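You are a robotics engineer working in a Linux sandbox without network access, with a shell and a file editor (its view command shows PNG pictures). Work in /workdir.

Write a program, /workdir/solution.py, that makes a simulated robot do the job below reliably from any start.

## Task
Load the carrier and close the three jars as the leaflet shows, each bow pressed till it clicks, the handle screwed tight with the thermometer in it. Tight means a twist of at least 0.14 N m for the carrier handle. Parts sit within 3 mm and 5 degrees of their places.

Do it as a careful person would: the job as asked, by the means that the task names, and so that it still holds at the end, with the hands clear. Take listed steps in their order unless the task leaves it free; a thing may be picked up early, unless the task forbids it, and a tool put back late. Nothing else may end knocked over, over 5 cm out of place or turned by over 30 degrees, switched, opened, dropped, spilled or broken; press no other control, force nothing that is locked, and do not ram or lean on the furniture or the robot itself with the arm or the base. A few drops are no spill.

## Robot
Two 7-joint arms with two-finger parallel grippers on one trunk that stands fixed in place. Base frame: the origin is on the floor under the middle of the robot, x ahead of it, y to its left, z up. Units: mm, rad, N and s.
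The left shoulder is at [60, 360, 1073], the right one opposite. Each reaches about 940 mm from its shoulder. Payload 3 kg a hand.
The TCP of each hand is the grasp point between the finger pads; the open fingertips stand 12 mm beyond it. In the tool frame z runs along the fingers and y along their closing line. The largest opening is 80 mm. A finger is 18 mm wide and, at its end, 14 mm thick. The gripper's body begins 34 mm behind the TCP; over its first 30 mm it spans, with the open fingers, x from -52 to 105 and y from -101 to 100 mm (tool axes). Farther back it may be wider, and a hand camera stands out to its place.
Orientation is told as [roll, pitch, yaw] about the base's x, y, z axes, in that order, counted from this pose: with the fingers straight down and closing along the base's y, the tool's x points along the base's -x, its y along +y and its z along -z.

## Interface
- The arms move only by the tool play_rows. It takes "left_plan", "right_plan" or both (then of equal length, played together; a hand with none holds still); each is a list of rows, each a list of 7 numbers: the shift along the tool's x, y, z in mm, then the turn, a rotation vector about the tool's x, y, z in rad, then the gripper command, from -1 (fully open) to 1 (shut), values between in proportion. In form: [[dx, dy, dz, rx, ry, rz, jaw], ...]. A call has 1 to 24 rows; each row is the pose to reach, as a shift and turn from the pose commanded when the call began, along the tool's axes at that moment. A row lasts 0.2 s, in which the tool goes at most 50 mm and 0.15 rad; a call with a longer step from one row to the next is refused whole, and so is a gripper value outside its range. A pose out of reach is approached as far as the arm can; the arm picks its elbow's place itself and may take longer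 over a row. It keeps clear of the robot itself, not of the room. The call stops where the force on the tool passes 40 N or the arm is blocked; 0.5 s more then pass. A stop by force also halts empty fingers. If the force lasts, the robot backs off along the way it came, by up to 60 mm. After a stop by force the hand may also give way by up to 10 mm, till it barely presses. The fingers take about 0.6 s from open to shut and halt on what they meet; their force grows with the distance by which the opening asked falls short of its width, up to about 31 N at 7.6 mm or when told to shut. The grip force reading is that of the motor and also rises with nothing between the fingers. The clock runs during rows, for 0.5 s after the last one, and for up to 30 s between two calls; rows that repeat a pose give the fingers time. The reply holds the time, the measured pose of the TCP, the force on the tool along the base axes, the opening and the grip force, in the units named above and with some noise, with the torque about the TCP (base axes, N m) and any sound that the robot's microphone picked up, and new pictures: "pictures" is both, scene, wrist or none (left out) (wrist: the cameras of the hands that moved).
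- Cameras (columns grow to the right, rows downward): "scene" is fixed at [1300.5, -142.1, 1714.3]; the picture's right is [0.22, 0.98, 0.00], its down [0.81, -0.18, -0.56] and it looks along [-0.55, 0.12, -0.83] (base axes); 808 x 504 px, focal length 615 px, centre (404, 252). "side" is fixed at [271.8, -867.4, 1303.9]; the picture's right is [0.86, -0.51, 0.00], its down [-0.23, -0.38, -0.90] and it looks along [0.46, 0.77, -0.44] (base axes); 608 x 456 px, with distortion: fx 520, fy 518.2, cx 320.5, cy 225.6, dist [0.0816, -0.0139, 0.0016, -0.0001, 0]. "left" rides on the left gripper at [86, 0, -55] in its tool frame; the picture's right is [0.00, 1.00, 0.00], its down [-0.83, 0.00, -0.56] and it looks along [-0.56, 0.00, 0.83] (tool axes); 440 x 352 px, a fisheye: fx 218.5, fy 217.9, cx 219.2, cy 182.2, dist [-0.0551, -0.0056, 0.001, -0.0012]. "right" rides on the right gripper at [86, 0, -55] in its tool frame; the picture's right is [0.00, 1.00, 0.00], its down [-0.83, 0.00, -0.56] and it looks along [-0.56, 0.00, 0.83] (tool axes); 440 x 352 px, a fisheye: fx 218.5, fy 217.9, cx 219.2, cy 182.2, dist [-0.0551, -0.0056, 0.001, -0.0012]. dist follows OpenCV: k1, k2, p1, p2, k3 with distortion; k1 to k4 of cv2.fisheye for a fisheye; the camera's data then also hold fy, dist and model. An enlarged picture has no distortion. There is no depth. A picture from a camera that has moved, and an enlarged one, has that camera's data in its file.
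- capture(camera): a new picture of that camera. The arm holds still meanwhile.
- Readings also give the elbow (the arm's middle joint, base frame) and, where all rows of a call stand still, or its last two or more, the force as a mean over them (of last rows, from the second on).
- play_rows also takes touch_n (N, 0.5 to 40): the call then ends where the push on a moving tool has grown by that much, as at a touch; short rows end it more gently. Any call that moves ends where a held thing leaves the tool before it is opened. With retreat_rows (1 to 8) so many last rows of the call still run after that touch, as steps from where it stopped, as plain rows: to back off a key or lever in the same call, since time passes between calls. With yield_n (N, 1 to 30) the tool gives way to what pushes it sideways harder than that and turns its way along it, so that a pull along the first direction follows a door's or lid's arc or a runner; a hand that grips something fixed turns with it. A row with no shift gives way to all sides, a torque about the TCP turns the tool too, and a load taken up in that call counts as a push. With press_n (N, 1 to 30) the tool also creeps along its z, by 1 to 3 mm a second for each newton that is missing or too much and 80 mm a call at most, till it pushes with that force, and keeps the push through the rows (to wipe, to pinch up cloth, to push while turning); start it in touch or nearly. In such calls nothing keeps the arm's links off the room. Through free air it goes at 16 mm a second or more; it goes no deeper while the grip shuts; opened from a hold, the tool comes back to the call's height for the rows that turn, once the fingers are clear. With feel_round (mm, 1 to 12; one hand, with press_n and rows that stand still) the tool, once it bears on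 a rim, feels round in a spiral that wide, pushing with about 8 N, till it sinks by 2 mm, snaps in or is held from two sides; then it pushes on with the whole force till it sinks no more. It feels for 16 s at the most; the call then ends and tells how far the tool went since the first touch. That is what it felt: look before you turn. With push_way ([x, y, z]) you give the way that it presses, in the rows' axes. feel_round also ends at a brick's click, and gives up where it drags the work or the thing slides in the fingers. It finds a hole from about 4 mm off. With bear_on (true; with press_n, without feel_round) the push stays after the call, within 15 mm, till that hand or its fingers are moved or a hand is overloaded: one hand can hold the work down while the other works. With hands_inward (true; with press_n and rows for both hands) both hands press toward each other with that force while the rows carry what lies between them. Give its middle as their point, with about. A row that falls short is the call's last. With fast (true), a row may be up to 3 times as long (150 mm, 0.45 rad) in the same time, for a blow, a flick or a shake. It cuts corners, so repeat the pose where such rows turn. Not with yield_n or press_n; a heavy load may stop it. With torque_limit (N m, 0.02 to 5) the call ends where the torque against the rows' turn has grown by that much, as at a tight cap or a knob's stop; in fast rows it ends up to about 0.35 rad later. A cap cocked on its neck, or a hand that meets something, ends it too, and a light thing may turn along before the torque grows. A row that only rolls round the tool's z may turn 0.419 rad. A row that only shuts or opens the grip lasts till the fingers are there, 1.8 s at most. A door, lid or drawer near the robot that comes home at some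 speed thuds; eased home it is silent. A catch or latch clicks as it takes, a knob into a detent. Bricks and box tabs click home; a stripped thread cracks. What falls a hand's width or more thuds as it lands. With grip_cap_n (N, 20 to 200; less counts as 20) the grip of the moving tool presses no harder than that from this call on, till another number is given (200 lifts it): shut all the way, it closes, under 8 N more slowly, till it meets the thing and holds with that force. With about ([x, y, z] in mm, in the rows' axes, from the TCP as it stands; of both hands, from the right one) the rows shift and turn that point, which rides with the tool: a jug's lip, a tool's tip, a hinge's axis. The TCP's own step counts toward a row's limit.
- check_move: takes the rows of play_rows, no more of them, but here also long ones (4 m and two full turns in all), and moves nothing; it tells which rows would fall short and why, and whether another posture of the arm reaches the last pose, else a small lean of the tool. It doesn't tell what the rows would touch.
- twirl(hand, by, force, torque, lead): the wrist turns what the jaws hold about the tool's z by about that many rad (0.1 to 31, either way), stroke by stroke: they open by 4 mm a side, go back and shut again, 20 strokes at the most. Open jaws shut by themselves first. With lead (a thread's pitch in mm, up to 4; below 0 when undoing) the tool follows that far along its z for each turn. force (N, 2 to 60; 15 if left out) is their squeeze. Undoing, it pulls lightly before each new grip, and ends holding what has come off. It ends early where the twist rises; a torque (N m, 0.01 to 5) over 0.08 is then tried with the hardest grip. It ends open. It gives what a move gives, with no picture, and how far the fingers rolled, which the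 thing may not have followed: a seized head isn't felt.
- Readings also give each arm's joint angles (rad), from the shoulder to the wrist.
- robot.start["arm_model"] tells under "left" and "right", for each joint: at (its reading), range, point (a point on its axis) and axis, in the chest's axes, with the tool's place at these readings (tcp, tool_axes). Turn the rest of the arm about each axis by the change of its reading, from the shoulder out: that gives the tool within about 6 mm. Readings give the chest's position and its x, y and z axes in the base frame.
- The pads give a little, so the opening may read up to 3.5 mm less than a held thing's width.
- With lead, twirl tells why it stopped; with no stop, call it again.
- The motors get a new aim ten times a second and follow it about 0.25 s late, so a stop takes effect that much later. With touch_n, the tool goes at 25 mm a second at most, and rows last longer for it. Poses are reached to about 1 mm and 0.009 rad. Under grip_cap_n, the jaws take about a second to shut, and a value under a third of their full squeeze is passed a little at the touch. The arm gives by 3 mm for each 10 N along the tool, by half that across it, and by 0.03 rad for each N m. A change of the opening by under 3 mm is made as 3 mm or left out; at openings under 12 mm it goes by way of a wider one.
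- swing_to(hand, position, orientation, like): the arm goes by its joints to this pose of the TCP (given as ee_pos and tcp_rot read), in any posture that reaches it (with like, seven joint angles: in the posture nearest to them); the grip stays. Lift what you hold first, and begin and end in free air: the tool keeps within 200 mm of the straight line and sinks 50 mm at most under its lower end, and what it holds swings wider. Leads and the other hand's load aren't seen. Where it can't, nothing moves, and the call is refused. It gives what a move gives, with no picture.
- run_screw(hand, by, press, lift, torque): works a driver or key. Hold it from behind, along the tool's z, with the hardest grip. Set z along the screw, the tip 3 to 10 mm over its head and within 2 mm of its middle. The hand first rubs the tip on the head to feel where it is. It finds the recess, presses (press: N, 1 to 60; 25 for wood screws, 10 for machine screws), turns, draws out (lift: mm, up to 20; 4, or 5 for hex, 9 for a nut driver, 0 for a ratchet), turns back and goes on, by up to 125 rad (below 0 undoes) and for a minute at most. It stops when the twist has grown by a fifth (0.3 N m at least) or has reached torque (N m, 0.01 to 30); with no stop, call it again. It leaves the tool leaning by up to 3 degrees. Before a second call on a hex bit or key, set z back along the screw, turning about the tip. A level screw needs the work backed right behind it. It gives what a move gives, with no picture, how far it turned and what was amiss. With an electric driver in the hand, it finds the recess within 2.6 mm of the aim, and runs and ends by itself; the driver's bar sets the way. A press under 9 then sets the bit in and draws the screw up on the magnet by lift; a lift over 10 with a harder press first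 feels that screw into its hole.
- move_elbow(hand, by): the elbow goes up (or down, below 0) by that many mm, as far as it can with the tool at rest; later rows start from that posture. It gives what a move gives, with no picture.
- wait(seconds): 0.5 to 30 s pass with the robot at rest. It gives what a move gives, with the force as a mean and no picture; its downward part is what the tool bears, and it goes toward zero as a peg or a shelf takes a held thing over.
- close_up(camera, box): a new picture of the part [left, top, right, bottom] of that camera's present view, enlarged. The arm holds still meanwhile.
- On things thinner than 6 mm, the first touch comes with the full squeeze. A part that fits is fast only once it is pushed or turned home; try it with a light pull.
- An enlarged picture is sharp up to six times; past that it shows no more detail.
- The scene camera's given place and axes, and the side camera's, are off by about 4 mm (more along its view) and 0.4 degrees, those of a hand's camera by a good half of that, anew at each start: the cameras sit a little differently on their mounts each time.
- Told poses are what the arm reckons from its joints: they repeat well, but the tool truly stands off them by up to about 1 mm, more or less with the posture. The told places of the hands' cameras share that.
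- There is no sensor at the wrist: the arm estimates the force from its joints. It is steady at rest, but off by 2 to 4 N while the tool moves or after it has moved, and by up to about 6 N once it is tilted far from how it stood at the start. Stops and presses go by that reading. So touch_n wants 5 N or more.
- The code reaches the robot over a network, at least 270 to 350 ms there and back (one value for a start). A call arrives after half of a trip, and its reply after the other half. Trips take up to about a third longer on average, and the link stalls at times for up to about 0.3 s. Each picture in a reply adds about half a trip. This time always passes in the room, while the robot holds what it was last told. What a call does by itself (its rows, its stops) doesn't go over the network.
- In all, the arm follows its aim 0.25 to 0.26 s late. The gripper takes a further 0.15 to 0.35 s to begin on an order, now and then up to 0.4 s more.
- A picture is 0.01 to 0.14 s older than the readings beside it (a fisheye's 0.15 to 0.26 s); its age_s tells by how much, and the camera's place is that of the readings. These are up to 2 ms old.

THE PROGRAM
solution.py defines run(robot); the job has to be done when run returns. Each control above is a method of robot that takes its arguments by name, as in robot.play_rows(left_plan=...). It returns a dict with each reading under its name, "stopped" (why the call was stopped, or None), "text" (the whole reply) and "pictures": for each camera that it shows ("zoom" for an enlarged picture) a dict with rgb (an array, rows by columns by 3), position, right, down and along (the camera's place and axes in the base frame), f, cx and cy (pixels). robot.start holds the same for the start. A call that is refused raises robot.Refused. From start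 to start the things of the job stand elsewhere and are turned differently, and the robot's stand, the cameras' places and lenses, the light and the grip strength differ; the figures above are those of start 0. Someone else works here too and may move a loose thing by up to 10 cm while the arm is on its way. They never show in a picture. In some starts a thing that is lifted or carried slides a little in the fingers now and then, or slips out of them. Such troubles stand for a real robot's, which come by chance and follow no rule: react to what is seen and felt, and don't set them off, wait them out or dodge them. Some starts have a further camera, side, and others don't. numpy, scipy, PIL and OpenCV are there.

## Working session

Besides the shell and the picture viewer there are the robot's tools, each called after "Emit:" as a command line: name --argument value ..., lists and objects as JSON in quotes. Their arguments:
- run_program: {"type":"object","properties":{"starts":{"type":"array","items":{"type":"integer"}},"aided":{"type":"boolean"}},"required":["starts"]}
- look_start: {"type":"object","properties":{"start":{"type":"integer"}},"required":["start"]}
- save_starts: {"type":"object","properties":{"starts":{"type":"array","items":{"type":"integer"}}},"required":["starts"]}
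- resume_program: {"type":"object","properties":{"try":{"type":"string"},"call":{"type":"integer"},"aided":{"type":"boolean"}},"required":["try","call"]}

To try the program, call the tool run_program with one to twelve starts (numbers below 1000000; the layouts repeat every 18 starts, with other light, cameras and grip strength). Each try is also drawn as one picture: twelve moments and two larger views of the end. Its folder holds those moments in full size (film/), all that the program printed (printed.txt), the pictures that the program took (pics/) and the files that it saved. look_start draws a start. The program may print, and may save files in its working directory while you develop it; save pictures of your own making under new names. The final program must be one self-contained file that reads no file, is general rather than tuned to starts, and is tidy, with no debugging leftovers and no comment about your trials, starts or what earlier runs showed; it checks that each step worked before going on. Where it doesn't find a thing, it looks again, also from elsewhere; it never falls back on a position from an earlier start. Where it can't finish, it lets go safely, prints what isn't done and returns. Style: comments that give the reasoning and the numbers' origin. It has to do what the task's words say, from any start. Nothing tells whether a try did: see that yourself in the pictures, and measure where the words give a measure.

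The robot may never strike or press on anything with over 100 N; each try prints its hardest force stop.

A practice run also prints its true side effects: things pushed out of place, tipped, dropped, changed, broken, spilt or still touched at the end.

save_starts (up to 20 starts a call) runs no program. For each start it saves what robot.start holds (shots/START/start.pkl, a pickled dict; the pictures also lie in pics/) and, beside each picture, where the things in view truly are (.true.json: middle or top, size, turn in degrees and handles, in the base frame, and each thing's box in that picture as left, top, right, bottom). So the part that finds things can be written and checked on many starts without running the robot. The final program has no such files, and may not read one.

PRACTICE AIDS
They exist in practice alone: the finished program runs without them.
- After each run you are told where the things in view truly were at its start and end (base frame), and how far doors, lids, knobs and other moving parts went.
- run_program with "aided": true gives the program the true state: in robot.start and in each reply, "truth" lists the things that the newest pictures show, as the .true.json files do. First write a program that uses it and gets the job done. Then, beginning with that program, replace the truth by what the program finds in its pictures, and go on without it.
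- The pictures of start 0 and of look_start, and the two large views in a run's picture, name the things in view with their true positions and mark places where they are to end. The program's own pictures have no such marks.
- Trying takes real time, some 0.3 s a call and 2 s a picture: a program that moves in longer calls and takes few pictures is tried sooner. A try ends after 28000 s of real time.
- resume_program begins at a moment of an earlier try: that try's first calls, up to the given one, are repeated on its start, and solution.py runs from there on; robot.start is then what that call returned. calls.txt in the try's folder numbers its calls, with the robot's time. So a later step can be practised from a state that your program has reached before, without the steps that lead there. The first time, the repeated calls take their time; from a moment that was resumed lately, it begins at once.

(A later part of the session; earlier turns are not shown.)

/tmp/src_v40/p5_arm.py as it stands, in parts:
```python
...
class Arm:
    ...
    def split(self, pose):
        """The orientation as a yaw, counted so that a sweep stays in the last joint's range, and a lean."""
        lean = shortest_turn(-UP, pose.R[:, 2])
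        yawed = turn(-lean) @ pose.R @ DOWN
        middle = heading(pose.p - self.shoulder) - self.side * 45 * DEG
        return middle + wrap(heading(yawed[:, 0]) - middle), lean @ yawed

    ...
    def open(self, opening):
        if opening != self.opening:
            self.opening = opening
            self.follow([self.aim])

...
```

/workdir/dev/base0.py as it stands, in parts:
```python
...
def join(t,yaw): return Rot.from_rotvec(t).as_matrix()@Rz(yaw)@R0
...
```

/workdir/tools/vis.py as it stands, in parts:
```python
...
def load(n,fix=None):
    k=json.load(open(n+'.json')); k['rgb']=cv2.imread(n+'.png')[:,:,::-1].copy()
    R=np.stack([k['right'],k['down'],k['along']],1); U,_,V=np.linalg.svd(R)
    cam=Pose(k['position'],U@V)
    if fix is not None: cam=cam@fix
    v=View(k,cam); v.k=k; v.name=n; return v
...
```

View /workdir/runs/062_start72/film.png

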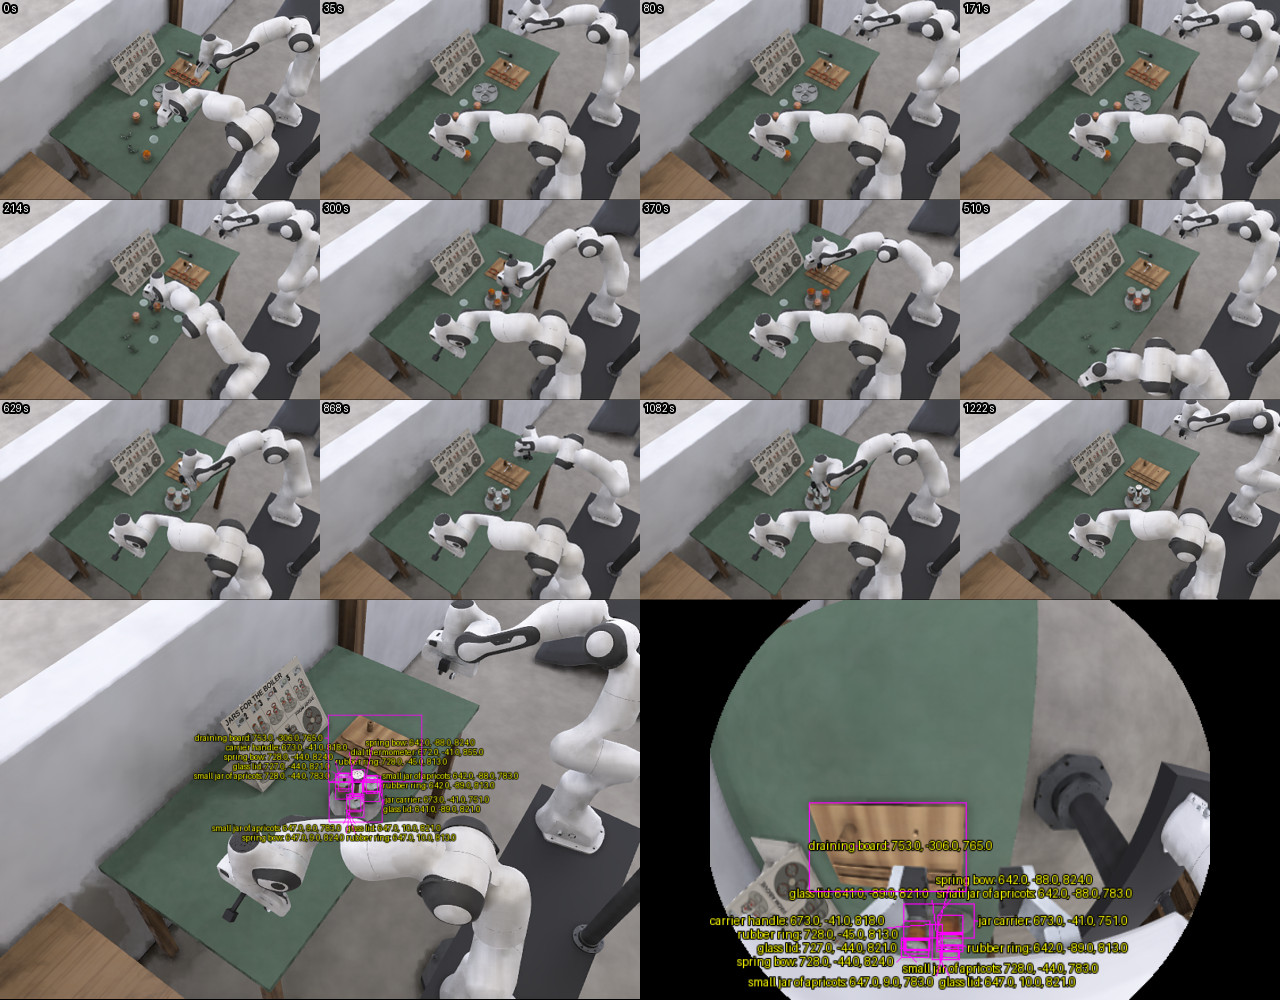

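```bash
cd /workdir && md5sum solution.py runs/062_start72/solution.py && ls runs/062_start72 runs/062_start72/film && grep -n "twirl\|move_elbow\|swing" runs/062_start72/calls.txt; sed -n '/twirl/,$p' runs/062_start72/calls.txt | head -75 | awk '{printf "%s:%s:%s  ", $1,$2,$4}'; echo; for s in 71 73; do sed -n '/twirl/,$p' runs/062_start$s/calls.txt | head -20 | awk '{printf "%s:%s:%s  ", $1,$2,$4}'; echo; done
```

```text
1fdb02bd0dbada805019a52999514e26  solution.py
1fdb02bd0dbada805019a52999514e26  runs/062_start72/solution.py
runs/062_start72:
calls.txt
film
film.png
pics
printed.txt
solution.py

runs/062_start72/film:
00_0s.png
01_35s.png
02_80s.png
03_171s.png
04_214s.png
05_300s.png
06_370s.png
07_510s.png
08_629s.png
09_868s.png
10_1082s.png
11_1222s.png
353:353 718.4 s move_elbow
464:464 977.3 s twirl
488:488 1081.8 s twirl
489:489 1121.0 s twirl
464:977.3:twirl  465:978.8:play_rows  466:980.1:play_rows  467:980.5:close_up  468:982.5:play_rows  469:984.5:play_rows  470:986.0:play_rows  471:991.0:play_rows  472:992.7:play_rows  473:994.0:play_rows  474:994.4:close_up  475:996.9:close_up  476:1001.3:play_rows  477:1004.9:play_rows  478:1005.3:close_up  479:1009.5:close_up  480:1013.0:play_rows  481:1014.4:play_rows  482:1014.9:close_up  483:1022.0:play_rows  484:1023.5:play_rows  485:1025.2:play_rows  486:1025.6:close_up  487:1028.4:play_rows  488:1081.8:twirl  489:1121.0:twirl  490:1122.5:play_rows  491:1123.9:play_rows  492:1124.3:close_up  493:1127.1:play_rows  494:1129.2:play_rows  495:1131.2:play_rows  496:1132.7:play_rows  497:1134.2:play_rows  498:1135.5:play_rows  499:1135.9:close_up  500:1138.5:close_up  501:1144.4:play_rows  502:1146.0:play_rows  503:1147.5:play_rows  504:1147.9:close_up  505:1152.1:play_rows  506:1155.2:play_rows  507:1156.9:play_rows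  508:1157.3:close_up  509:1159.9:play_rows  510:1164.9:play_rows  511:1169.0:play_rows  512:1170.5:play_rows  513:1173.0:play_rows  514:1173.4:close_up  515:1175.7:play_rows  516:1176.8:play_rows  517:1178.0:play_rows  518:1179.1:play_rows  519:1181.4:play_rows  520:1183.4:play_rows  521:1185.0:play_rows  522:1187.1:play_rows  523:1192.1:play_rows  524:1193.5:play_rows  525:1198.1:play_rows  526:1198.5:close_up  527:1199.4:close_up  528:1201.2:play_rows  529:1202.7:play_rows  530:1203.8:play_rows  531:1208.7:play_rows  532:1213.7:play_rows  533:1215.2:play_rows  534:1216.4:play_rows  535:1216.8:close_up  536:1217.5:close_up  537:1221.9:play_rows  
470:980.1:twirl  471:1032.6:twirl  472:1057.3:twirl  473:1058.4:play_rows  474:1059.7:play_rows  475:1060.0:close_up  476:1061.9:play_rows  477:1064.0:play_rows  478:1066.0:play_rows  479:1069.7:play_rows  480:1070.9:play_rows  481:1072.2:play_rows  482:1072.5:close_up  483:1075.4:close_up  484:1080.9:play_rows  485:1085.0:play_rows  486:1087.2:play_rows  487:1087.5:close_up  488:1091.6:play_rows  489:1094.7:play_rows  
459:978.9:twirl  460:1032.8:twirl  461:1057.7:twirl  462:1059.0:play_rows  463:1059.4:close_up  464:1061.2:play_rows  465:1063.3:play_rows  466:1065.4:play_rows  467:1069.8:play_rows  468:1071.3:play_rows  469:1072.8:play_rows  470:1073.2:close_up  471:1075.8:close_up  472:1081.2:play_rows  473:1082.3:play_rows  474:1082.7:close_up  475:1085.0:play_rows  476:1085.3:close_up  477:1088.5:play_rows  478:1088.8:close_up  
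```

```bash
cd /workdir && python3 - <<'EOF'
import json,glob,numpy as np
calls={int(l.split()[0]):l.split() for l in open('runs/062_start72/calls.txt')}
out=[]
for n,c in calls.items():
    if n<140: continue
    f=glob.glob(f'runs/062_start72/pics/{n:03d}_zoom.json')
    if f:
        d=json.load(open(f[0])); p=np.array(d['position']); a=np.array(d['along'])
        out.append(f"\n{n} t={c[1]} cam={np.round(p).astype(int).tolist()} ")
    else: out.append(c[3][0] if c[3]=='play_rows' else ' '+c[3]+' ')
print(''.join(out))
EOF
head -c 600 runs/062_start72/pics/$(ls runs/062_start72/pics | grep zoom.json | head -1)
```

```text
140 t=328.7 cam=[603, -169, 911] 
141 t=329.8 cam=[603, -169, 911] pp close_up  close_up ppp close_up  close_up 
151 t=346.7 cam=[604, -169, 950] 
152 t=351.4 cam=[604, -169, 950] pp
155 t=357.4 cam=[709, -328, 924] p close_up  close_up p
160 t=364.5 cam=[708, -327, 824]  close_up p
163 t=370.1 cam=[679, -118, 909] 
164 t=371.8 cam=[679, -118, 909]  close_up ppp close_up  close_up 
171 t=383.8 cam=[679, -118, 949] p
173 t=386.3 cam=[679, -118, 949] ppp
177 t=390.9 cam=[622, -94, 991] 
178 t=391.6 cam=[622, -94, 991] ppp close_up ppp
186 t=409.6 cam=[808, -77, 932] 
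187 t=412.0 cam=[808, -77, 932] pp
190 t=419.3 cam=[907, -318, 924]  close_up ppp
195 t=426.0 cam=[906, -319, 825] ppp
199 t=432.1 cam=[618, -77, 908] 
200 t=433.4 cam=[618, -77, 908]  close_up  close_up p close_up ppp
208 t=448.1 cam=[618, -77, 950] 
209 t=450.4 cam=[618, -77, 950] p close_up  close_up 
213 t=458.2 cam=[635, 389, 909] ppp
217 t=464.6 cam=[633, 388, 810] p close_up  close_up p
222 t=471.1 cam=[635, -4, 909] 
223 t=472.9 cam=[635, -4, 909] pp close_up pppp close_up p
233 t=492.4 cam=[634, -6, 944] p
235 t=494.4 cam=[634, -6, 944] p
237 t=498.0 cam=[556, 162, 908] ppp
241 t=509.8 cam=[556, 162, 810] pp
244 t=514.7 cam=[708, 39, 910] 
245 t=516.4 cam=[708, 39, 910] p close_up ppp close_up p
253 t=534.1 cam=[709, 39, 946] 
254 t=537.7 cam=[709, 39, 945]  close_up 
256 t=538.9 cam=[756, 209, 872] ppp
260 t=544.9 cam=[779, 183, 779] pppp close_up 
266 t=552.5 cam=[725, 160, 873] pp close_up 
270 t=561.0 cam=[755, 146, 779] pp close_up ppppp close_up ppp
283 t=592.6 cam=[523, 591, 911] ppp
287 t=601.9 cam=[520, 590, 810]  close_up ppp
292 t=609.3 cam=[626, 89, 911] 
293 t=610.4 cam=[626, 90, 912] pppppppp
302 t=623.4 cam=[626, 89, 946] 
303 t=624.5 cam=[626, 89, 946] pp
306 t=627.8 cam=[775, 198, 910]  close_up ppp
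311 t=640.7 cam=[773, 196, 810]  close_up ppp close_up 
317 t=651.2 cam=[681, 53, 868] ppp close_up pppp
326 t=677.2 cam=[596, -163, 944] 
327 t=678.7 cam=[596, -163, 944] pppp close_up  close_up ppppppppppp
345 t=708.0 cam=[597, -162, 958] 
346 t=709.1 cam=[597, -162, 958] pppp close_up 
352 t=715.5 cam=[695, 340, 909]  move_elbow pp
356 t=727.1 cam=[695, 341, 810]  close_up ppp close_up 
362 t=737.2 cam=[682, 52, 869] pppppppppp
373 t=759.9 cam=[683, -116, 944] 
374 t=760.2 cam=[683, -116, 944] ppp close_up pppp close_up ppppppppp
393 t=805.5 cam=[683, -116, 958] 
394 t=805.9 cam=[683, -116, 958]  close_up ppp
399 t=813.6 cam=[719, 453, 910] ppp
403 t=820.9 cam=[720, 454, 809] ppppppppppp close_up  close_up 
417 t=840.3 cam=[872, 381, 910] p close_up p
421 t=852.6 cam=[872, 380, 809] p close_up ppp
427 t=865.5 cam=[681, 53, 868] pppppppp close_up p
438 t=894.3 cam=[601, -63, 944] 
439 t=896.0 cam=[601, -63, 944]  close_up pppppp close_up pppppppppp close_up  close_up 
460 t=944.6 cam=[601, -64, 958] 
461 t=948.3 cam=[601, -64, 958] pp
464 t=977.3 cam=[744, -490, 919] pp close_up 
468 t=982.5 cam=[741, -482, 819] ppppp close_up  close_up pp close_up  close_up pp
482 t=1014.9 cam=[825, -617, 912] ppp
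486 t=1025.6 cam=[823, -615, 810] p twirl  twirl pp close_up p
494 t=1129.2 cam=[683, 398, 884] pppp close_up  close_up ppp close_up 
505 t=1152.1 cam=[654, 42, 1017] 
506 t=1155.2 cam=[654, 42, 1017] p close_up ppppp close_up 
515 t=1175.7 cam=[640, 36, 975] pppppp
522 t=1187.1 cam=[703, 36, 983] 
523 t=1192.1 cam=[703, 36, 983] pp
526 t=1198.5 cam=[569, -96, 996] 
527 t=1199.4 cam=[569, -95, 996] pp
530 t=1203.8 cam=[604, -78, 1035] ppp
534 t=1216.4 cam=[598, -81, 932]  close_up  close_up p
{"position": [651.0, 148.9, 1150.2], "right": [0.0021, -1.0, -0.0007], "down": [-0.9839, -0.0022, 0.1787], "along": [-0.1787, 0.0003, -0.9839], "f": 352.7, "cx": 220.4, "cy": 319.9, "age_s": 0.235}
```

```bash
cd /workdir && python3 - <<'EOF'
import json,glob,numpy as np
calls=[l.split() for l in open('runs/062_start72/calls.txt')]
pics=sorted(glob.glob('runs/062_start72/pics/*_zoom.json')); it=iter(pics)
print(len(pics), sum(c[3]=='close_up' for c in calls))
out=[]; last=0
for c in calls:
    n=int(c[0]); dt=float(c[1])-last; last=float(c[1])
    if c[3]=='close_up':
        f=next(it); p=np.array(json.load(open(f))['position'])
        if n>200: out.append(f"| {n}(pic{f[-13:-10]}) {np.round(p).astype(int).tolist()}\n")
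    elif n>200: out.append(f"{dt:.1f} " if c[3]=='play_rows' else c[3]+' ')
print(''.join(out))
EOF
```

```text
126 126
| 201(pic233) [634, -6, 944]
| 202(pic235) [634, -6, 944]
4.0 | 204(pic237) [556, 162, 908]
3.1 3.8 1.7 | 208(pic241) [556, 162, 810]
2.3 4.1 | 211(pic244) [708, 39, 910]
| 212(pic245) [708, 39, 910]
2.5 1.3 1.1 2.5 1.5 1.3 | 219(pic253) [709, 39, 946]
| 220(pic254) [709, 39, 945]
3.6 | 222(pic256) [756, 209, 872]
1.8 3.9 1.7 | 226(pic260) [779, 183, 779]
1.6 1.7 1.6 2.1 | 231(pic266) [725, 160, 873]
2.1 4.0 1.7 | 235(pic270) [755, 146, 779]
2.4 1.2 5.3 3.0 1.4 2.1 1.5 1.5 1.9 1.7 2.1 | 247(pic283) [523, 591, 911]
2.0 3.8 1.7 | 251(pic287) [520, 590, 810]
2.4 4.9 3.6 | 255(pic292) [626, 89, 911]
| 256(pic293) [626, 90, 912]
2.3 1.4 1.2 1.1 1.1 2.5 1.5 1.4 | 265(pic302) [626, 89, 946]
| 266(pic303) [626, 89, 946]
4.8 1.6 | 269(pic306) [775, 198, 910]
1.7 3.9 1.7 | 273(pic311) [773, 196, 810]
2.3 4.9 1.7 1.3 4.5 | 279(pic317) [681, 53, 868]
5.2 2.3 1.5 1.5 1.3 3.0 4.5 | 287(pic326) [596, -163, 944]
| 288(pic327) [596, -163, 944]
2.9 1.3 1.1 1.2 1.1 1.1 4.2 1.1 1.0 1.1 1.1 1.1 1.2 1.1 1.1 1.5 1.4 | 306(pic345) [597, -162, 958]
| 307(pic346) [597, -162, 958]
4.2 4.9 1.7 1.1 | 312(pic352) [695, 340, 909]
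1.9 3.8 1.7 | 316(pic356) [695, 341, 810]
2.4 4.9 3.5 5.4 | 321(pic362) [682, 52, 869]
5.2 1.1 1.1 1.3 3.1 1.5 1.4 1.3 3.1 3.9 | 332(pic373) [683, -116, 944]
| 333(pic374) [683, -116, 944]
3.1 1.4 1.1 1.1 1.1 1.2 3.9 1.1 1.1 1.1 1.1 1.1 1.1 1.2 1.1 1.3 1.3 | 351(pic393) [683, -116, 958]
| 352(pic394) [683, -116, 958]
move_elbow 4.3 2.3 2.1 | 357(pic399) [719, 453, 910]
1.8 3.8 1.8 | 361(pic403) [720, 454, 809]
1.9 1.4 2.9 1.4 2.0 1.5 1.7 1.5 1.5 5.0 1.9 1.9 | 374(pic417) [872, 381, 910]
1.9 3.9 1.7 | 378(pic421) [872, 380, 809]
2.4 5.0 1.1 5.7 | 383(pic427) [681, 53, 868]
5.5 1.1 1.0 1.1 2.3 1.4 1.6 1.4 3.7 3.6 | 394(pic438) [601, -63, 944]
| 395(pic439) [601, -63, 944]
3.1 1.4 1.2 1.2 1.1 1.1 4.0 1.1 1.1 1.0 1.2 1.1 1.1 1.0 1.1 1.1 1.1 1.5 1.3 | 415(pic460) [601, -64, 958]
| 416(pic461) [601, -64, 958]
5.2 1.3 | 419(pic464) [744, -490, 919]
6.9 3.8 1.8 | 423(pic468) [741, -482, 819]
2.7 1.5 4.1 2.5 2.2 1.3 1.3 1.7 1.7 5.7 2.3 1.4 | 436(pic482) [825, -617, 912]
7.0 3.8 1.7 | 440(pic486) [823, -615, 810]
2.2 5.2 5.0 2.5 2.3 2.4 | 447(pic494) [683, 398, 884]
3.7 1.1 1.2 2.2 2.0 1.5 1.4 5.7 1.3 4.9 | 458(pic505) [654, 42, 1017]
| 459(pic506) [654, 42, 1017]
2.0 3.7 1.1 2.2 twirl 1.5 1.3 | 467(pic515) [640, 36, 975]
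2.0 2.0 1.5 5.0 1.7 1.3 | 474(pic522) [703, 36, 983]
| 475(pic523) [703, 36, 983]
4.4 3.6 | 478(pic526) [569, -96, 996]
| 479(pic527) [569, -95, 996]
3.5 1.4 | 482(pic530) [604, -78, 1035]
7.1 1.5 1.7 | 486(pic534) [598, -81, 932]
2.8 twirl twirl 1.5 1.4 | 492(pic541) [708, -120, 968]
2.8 2.1 2.0 1.5 1.5 1.3 | 499(pic548) [644, -121, 991]
| 500(pic549) [644, -121, 990]
5.9 1.6 1.5 | 504(pic554) [768, -247, 930]
4.2 3.1 1.7 | 508(pic558) [774, -249, 830]
2.6 5.0 4.1 1.5 2.5 | 514(pic564) [681, 387, 867]
2.3 1.1 1.2 1.1 2.3 2.0 1.6 2.1 5.0 1.4 4.6 | 526(pic576) [656, 43, 1040]
| 527(pic577) [656, 43, 1040]
1.8 1.5 1.1 4.9 5.0 1.5 1.2 | 535(pic586) [656, 40, 1009]
| 536(pic587) [656, 40, 1009]
4.4 
```

```bash
cd /workdir && cat > solution.py <<'EOF'
def run(robot):
    print("\n".join(l for l in robot.start["text"].split("\n") if not l.startswith(("chest", "left_elbow", "right_elbow")))[:1500])
EOF
```

```text
(no output)
```

Emit:
resume_program --try "062_start72" --call 227

```text
start 72: the program ran to its end; ended at 481 s after 0 calls; force stops 1, the hardest at 40 N; side effects: sk top is still touched; picture: runs/063_start72/film.png
truly, at the start (base frame, mm): jar carrier middle [787.0, -53.0, 751.0], turned -88.0 degrees; small jar of apricots middle [745.0, 103.0, 778.0], turned 71.0 degrees; rubber ring middle [663.0, -249.0, 758.0], turned -91.0 degrees; glass lid middle [589.0, 86.0, 746.0], turned 49.0 degrees; small jar of apricots middle [593.0, 432.0, 778.0], turned 124.0 degrees; rubber ring middle [753.0, -251.0, 758.0], turned -91.0 degrees; glass lid middle [858.0, 108.0, 746.0], turned 125.0 degrees; small jar of apricots middle [812.0, 251.0, 778.0], turned 21.0 degrees; rubber ring middle [843.0, -252.0, 758.0], turned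 -91.0 degrees; glass lid middle [633.0, 305.0, 746.0], turned -27.0 degrees; dial thermometer middle [767.0, -327.0, 769.0], turned 1.0 degrees; spring bow middle [682.0, 213.0, 746.0], turned -99.0 degrees; spring bow middle [701.0, 436.0, 746.0], turned 176.0 degrees; spring bow middle [793.0, 384.0, 746.0], turned -134.0 degrees; carrier handle middle [875.0, -471.0, 754.0], turned -85.0 degrees; draining board middle [753.0, -306.0, 765.0], turned -91.0 degrees
truly, at the end (base frame, mm): jar carrier middle [672.0, -41.0, 751.0], turned -92.0 degrees; small jar of apricots middle [729.0, -43.0, 783.0], turned 76.0 degrees; rubber ring middle [643.0, -89.0, 813.0], turned -99.0 degrees; glass lid middle [728.0, -43.0, 821.0], turned 39.0 degrees; small jar of apricots middle [642.0, -88.0, 783.0], turned 130.0 degrees; rubber ring middle [728.0, -42.0, 813.0], turned -93.0 degrees; glass lid middle [857.0, 107.0, 747.0], turned 125.0 degrees; small jar of apricots middle [646.0, 8.0, 783.0], turned 18.0 degrees; rubber ring middle [646.0, 8.0, 813.0], turned -155.0 degrees; glass lid middle [642.0, -88.0, 821.0], turned -22.0 degrees; dial thermometer middle [771.0, -327.0, 769.0], turned 1.0 degrees; spring bow middle [682.0, 213.0, 746.0], turned -99.0 degrees; spring bow middle [701.0, 436.0, 746.0], turned 176.0 degrees; spring bow middle [793.0, 384.0, 746.0], turned -134.0 degrees; carrier handle middle [875.0, -471.0, 754.0], turned -85.0 degrees; leaflet middle [1062.0, -103.0, 873.0], turned -90.0 degrees
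time: 480.5
left_ee_pos: [849.4, 115.0, 756.2]
left_tcp_rot: [-0.003, -0.355, -0.78]
left_wrist_force: [0.5, 1.6, -0.3]
left_mean force: [-0.05, 0.65, 0.84]
left_torque: [-0.05, -0.07, 0.0]
left_gripper_width: 55.3
left_grip_force: 33.8
left_joint angles: [0.169, 1.257, 0.192, 0.983, 0.021, 0.611, -0.593]
right_ee_pos: [620.2, -540.1, 999.7]
right_tcp_rot: [0.001, 0.0, 1.569]
right_wrist_force: [-0.7, -0.2, -0.1]
right_mean force: [-0.38, -0.38, -0.24]
right_torque: [0.03, 0.0, -0.05]
right_gripper_width: 12.2
right_grip_force: 0.1
right_joint angles: [-0.367, 0.195, 0.058, 2.007, -0.014, 0.941, -1.871]
left joints allow a turn about the tool's z of: [3.316, -2.967]
stops so far: 1, the hardest at 40 N
stopped in row 1 (left hand): the force on the tool passed its limit at 40 N (the readings are from after the stop); the commanded pose is now the measured one
```

Emit:
resume_program --try "062_start72" --call 464

```text
start 72: the program ran to its end; ended at 978 s after 0 calls; force stops 2, the hardest at 40 N; side effects: sk handle is still touched; picture: runs/064_start72/film.png
truly, at the start (base frame, mm): jar carrier middle [787.0, -53.0, 751.0], turned -88.0 degrees; small jar of apricots middle [745.0, 103.0, 778.0], turned 71.0 degrees; rubber ring middle [663.0, -249.0, 758.0], turned -91.0 degrees; glass lid middle [589.0, 86.0, 746.0], turned 49.0 degrees; small jar of apricots middle [593.0, 432.0, 778.0], turned 124.0 degrees; rubber ring middle [753.0, -251.0, 758.0], turned -91.0 degrees; glass lid middle [858.0, 108.0, 746.0], turned 125.0 degrees; small jar of apricots middle [812.0, 251.0, 778.0], turned 21.0 degrees; rubber ring middle [843.0, -252.0, 758.0], turned -91.0 degrees; glass lid middle [633.0, 305.0, 746.0], turned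 -27.0 degrees; dial thermometer middle [767.0, -327.0, 769.0], turned 1.0 degrees; spring bow middle [682.0, 213.0, 746.0], turned -99.0 degrees; spring bow middle [701.0, 436.0, 746.0], turned 176.0 degrees; spring bow middle [793.0, 384.0, 746.0], turned -134.0 degrees; carrier handle middle [875.0, -471.0, 754.0], turned -85.0 degrees; draining board middle [753.0, -306.0, 765.0], turned -91.0 degrees
truly, at the end (base frame, mm): jar carrier middle [672.0, -41.0, 751.0], turned -92.0 degrees; small jar of apricots middle [727.0, -44.0, 783.0], turned 76.0 degrees; rubber ring middle [643.0, -90.0, 813.0], turned -98.0 degrees; glass lid middle [727.0, -44.0, 821.0], turned 38.0 degrees; small jar of apricots middle [643.0, -90.0, 783.0], turned 130.0 degrees; rubber ring middle [727.0, -44.0, 813.0], turned -95.0 degrees; glass lid middle [645.0, 8.0, 821.0], turned 70.0 degrees; small jar of apricots middle [645.0, 8.0, 783.0], turned 18.0 degrees; rubber ring middle [645.0, 8.0, 813.0], turned -155.0 degrees; glass lid middle [642.0, -90.0, 821.0], turned -22.0 degrees; dial thermometer middle [771.0, -327.0, 769.0], turned 1.0 degrees; spring bow middle [643.0, -90.0, 824.0], turned -32.0 degrees; spring bow middle [727.0, -44.0, 824.0], turned -32.0 degrees; spring bow middle [645.0, 8.0, 824.0], turned -32.0 degrees; carrier handle middle [672.0, -41.0, 822.0], turned -157.0 degrees; draining board middle [753.0, -306.0, 765.0], turned -91.0 degrees
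time: 977.3
left_ee_pos: [672.4, -41.7, 879.7]
left_tcp_rot: [-0.009, 0.003, -1.176]
left_wrist_force: [-0.7, 0.6, -0.7]
left_torque: [0.06, -0.09, 0.21]
left_gripper_width: 31.8
left_grip_force: 23.6
left_joint angles: [0.365, 0.813, 0.29, 1.377, -0.243, 0.993, -0.475]
right_ee_pos: [620.8, -538.6, 1000.1]
right_tcp_rot: [0.003, 0.0, 1.571]
right_wrist_force: [-0.6, 0.2, 1.0]
right_torque: [0.17, -0.23, 0.12]
right_gripper_width: 42.0
right_grip_force: 0.1
right_joint angles: [0.253, 0.232, -0.59, 2.004, 0.155, 0.951, -1.984]
stops so far: 2, the hardest at 40 N
stopped: the force on the tool passed its limit at 40 N (the readings are from after the stop); the commanded pose is now the measured one
fingers rolled: 6.109
strokes: 3
```

```bash
cd /workdir && cp /tmp/final_v40.py solution.py && md5sum solution.py && python3 - <<'EOF'
import cv2,numpy as np
ims=[]
for n in (256,260,266,270,505,506,515,522,523,526):
    im=cv2.resize(cv2.imread(f'/workdir/runs/062_start72/pics/{n:03d}_zoom.png'),(360,360)); cv2.putText(im,str(n),(4,20),0,.7,(0,255,255),2); ims.append(im)
cv2.imwrite('/tmp/m.png',np.vstack([np.hstack(ims[i:i+5]) for i in (0,5)]))
EOF
```

```text
1fdb02bd0dbada805019a52999514e26  solution.py
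```

View /tmp/m.png

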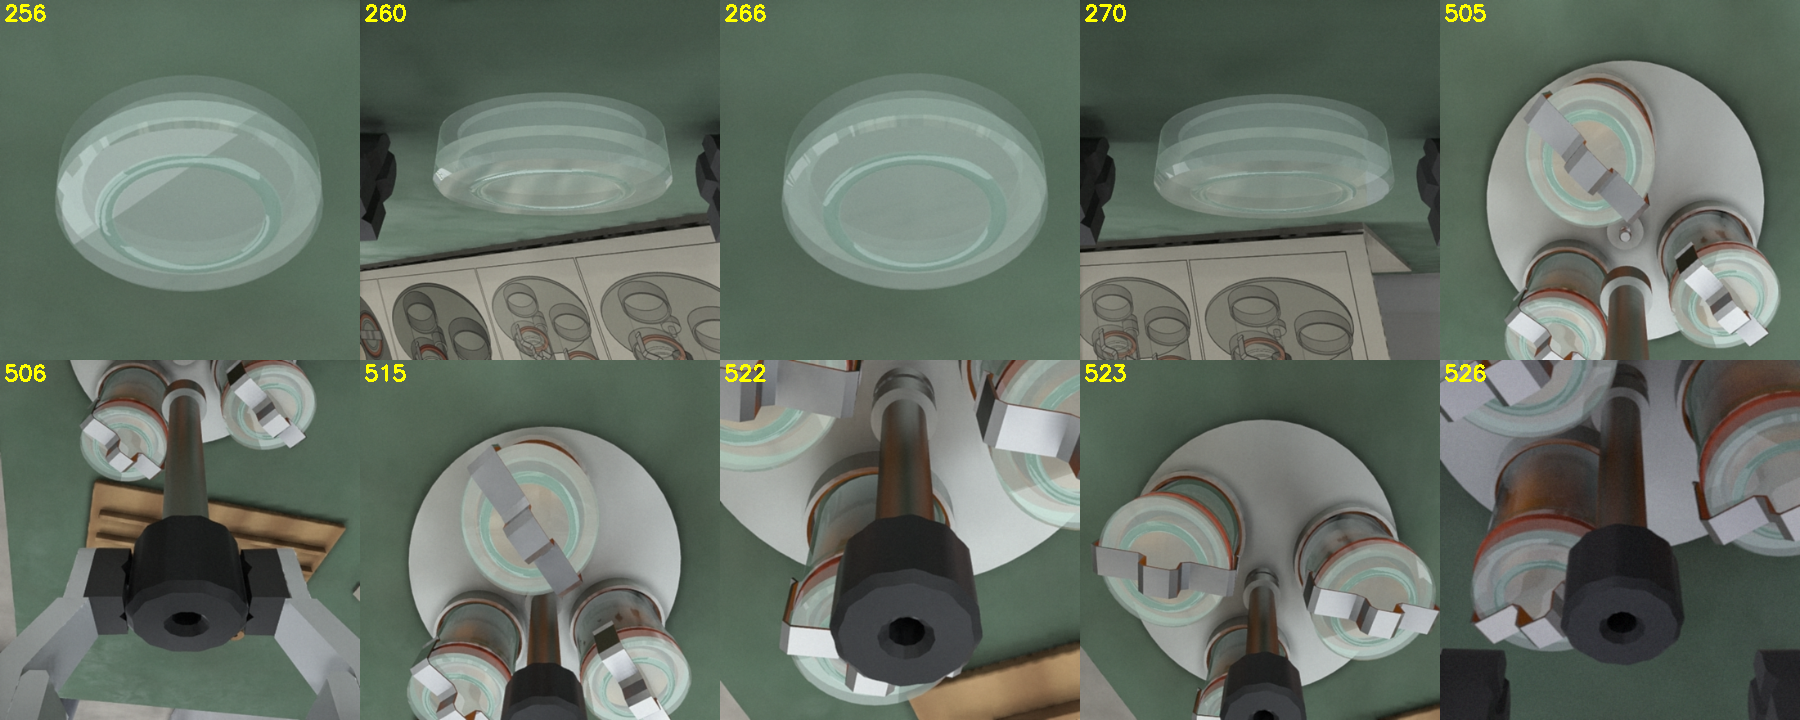

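```bash
cd /workdir && python3 - <<'EOF'
import cv2,numpy as np,glob
ims=[]
for s in range(66,78):
    im=cv2.resize(cv2.imread(sorted(glob.glob(f'/workdir/runs/062_start{s}/pics/*_zoom.png'))[-1]),(400,400)); cv2.putText(im,str(s),(4,22),0,.8,(0,255,255),2); ims.append(im)
cv2.imwrite('/tmp/m.png',np.vstack([np.hstack(ims[i:i+4]) for i in (0,4,8)]))
EOF
md5sum solution.py runs/062_start*/solution.py | awk '{print $1}' | uniq -c; python3 -m py_compile solution.py && echo compiles; grep -n "open(\"\|open('\|pickle\|imwrite\|truth\|start [0-9]" solution.py
```

```text
     13 1fdb02bd0dbada805019a52999514e26
compiles
```

View /tmp/m.png

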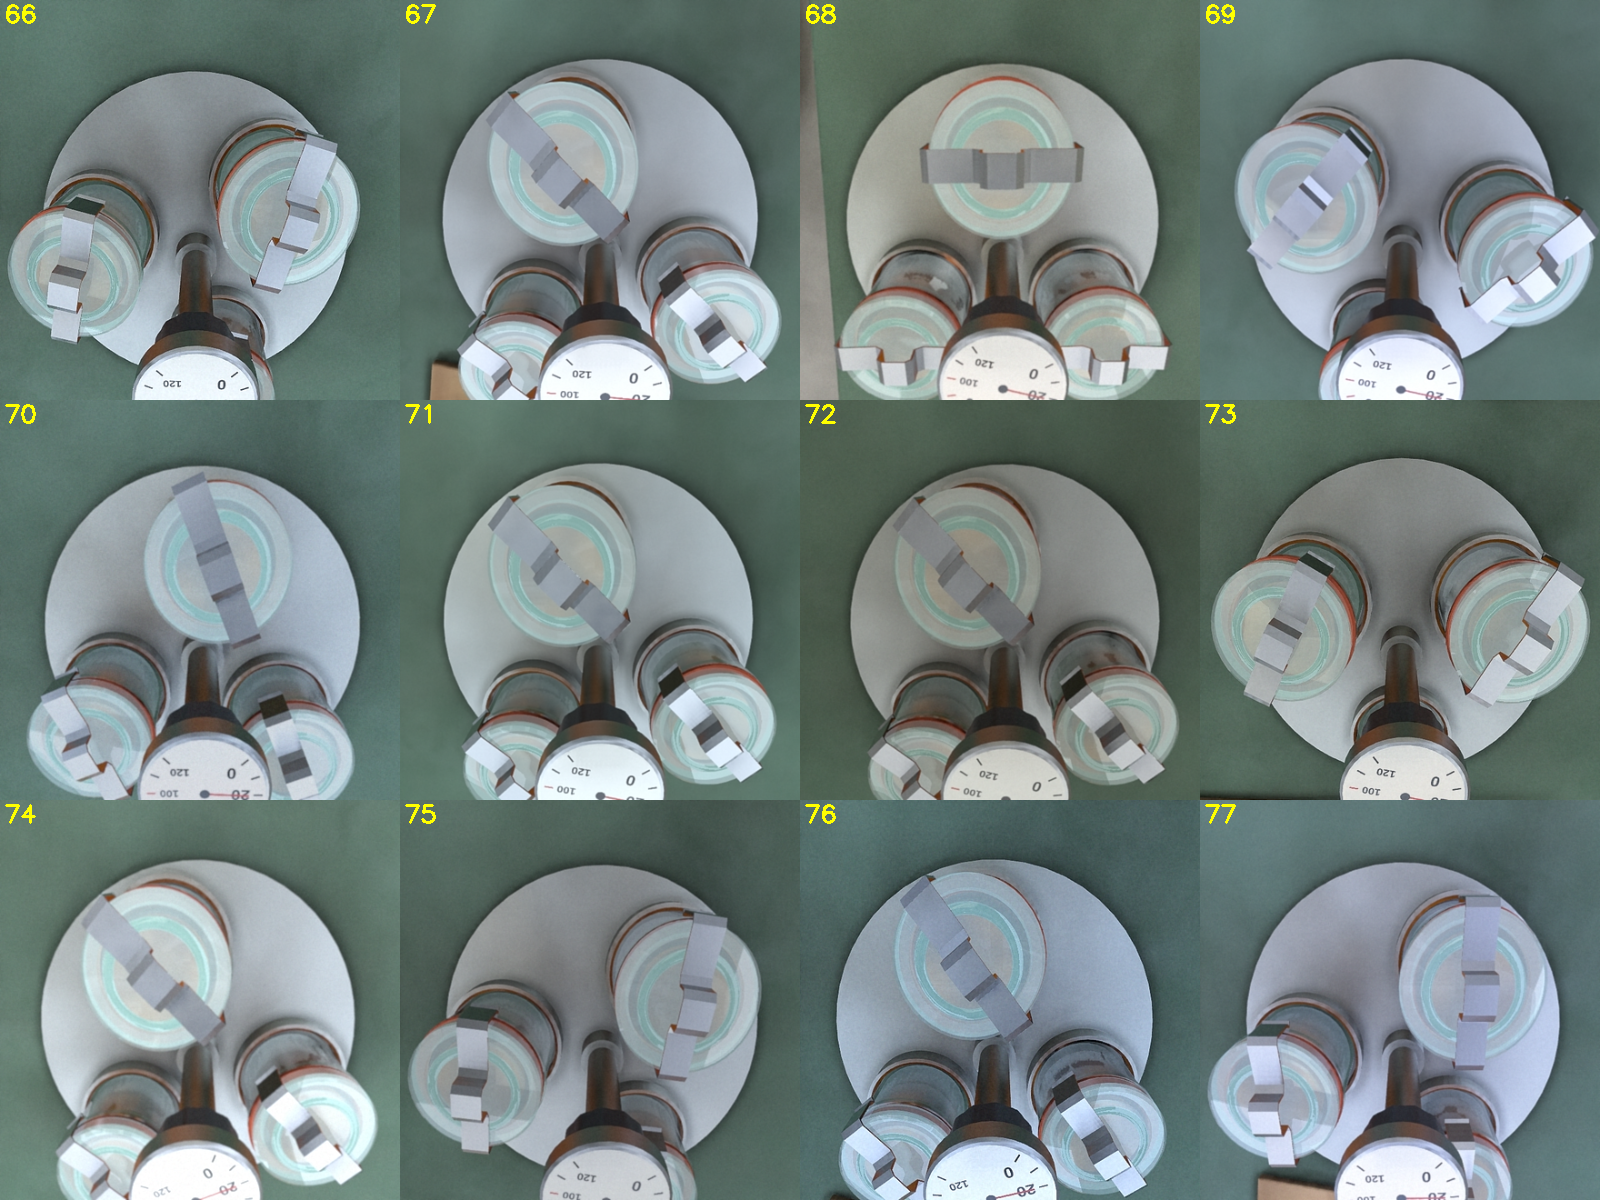

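```bash
cd /workdir && md5sum solution.py /tmp/final_v40.py && python3 -m py_compile solution.py && echo compiles && wc -l solution.py && grep -nE "open\(|pickle|imread|np\.load|truth" solution.py | head
```

```text
1fdb02bd0dbada805019a52999514e26  solution.py
1fdb02bd0dbada805019a52999514e26  /tmp/final_v40.py
compiles
1908 solution.py
992:    def open(self, opening):
1004:            self.open(0)
1008:            self.open(grasp.opening)
1026:        self.open(opening or self.grasp.opening)
1032:        self.open(0)
1037:        self.open(opening)
1578:        arm.open(grasp.opening)
1583:        arm.open(grasp.opening)
1650:        taker.open(grasp.opening)
1754:                arm.open(78)
```

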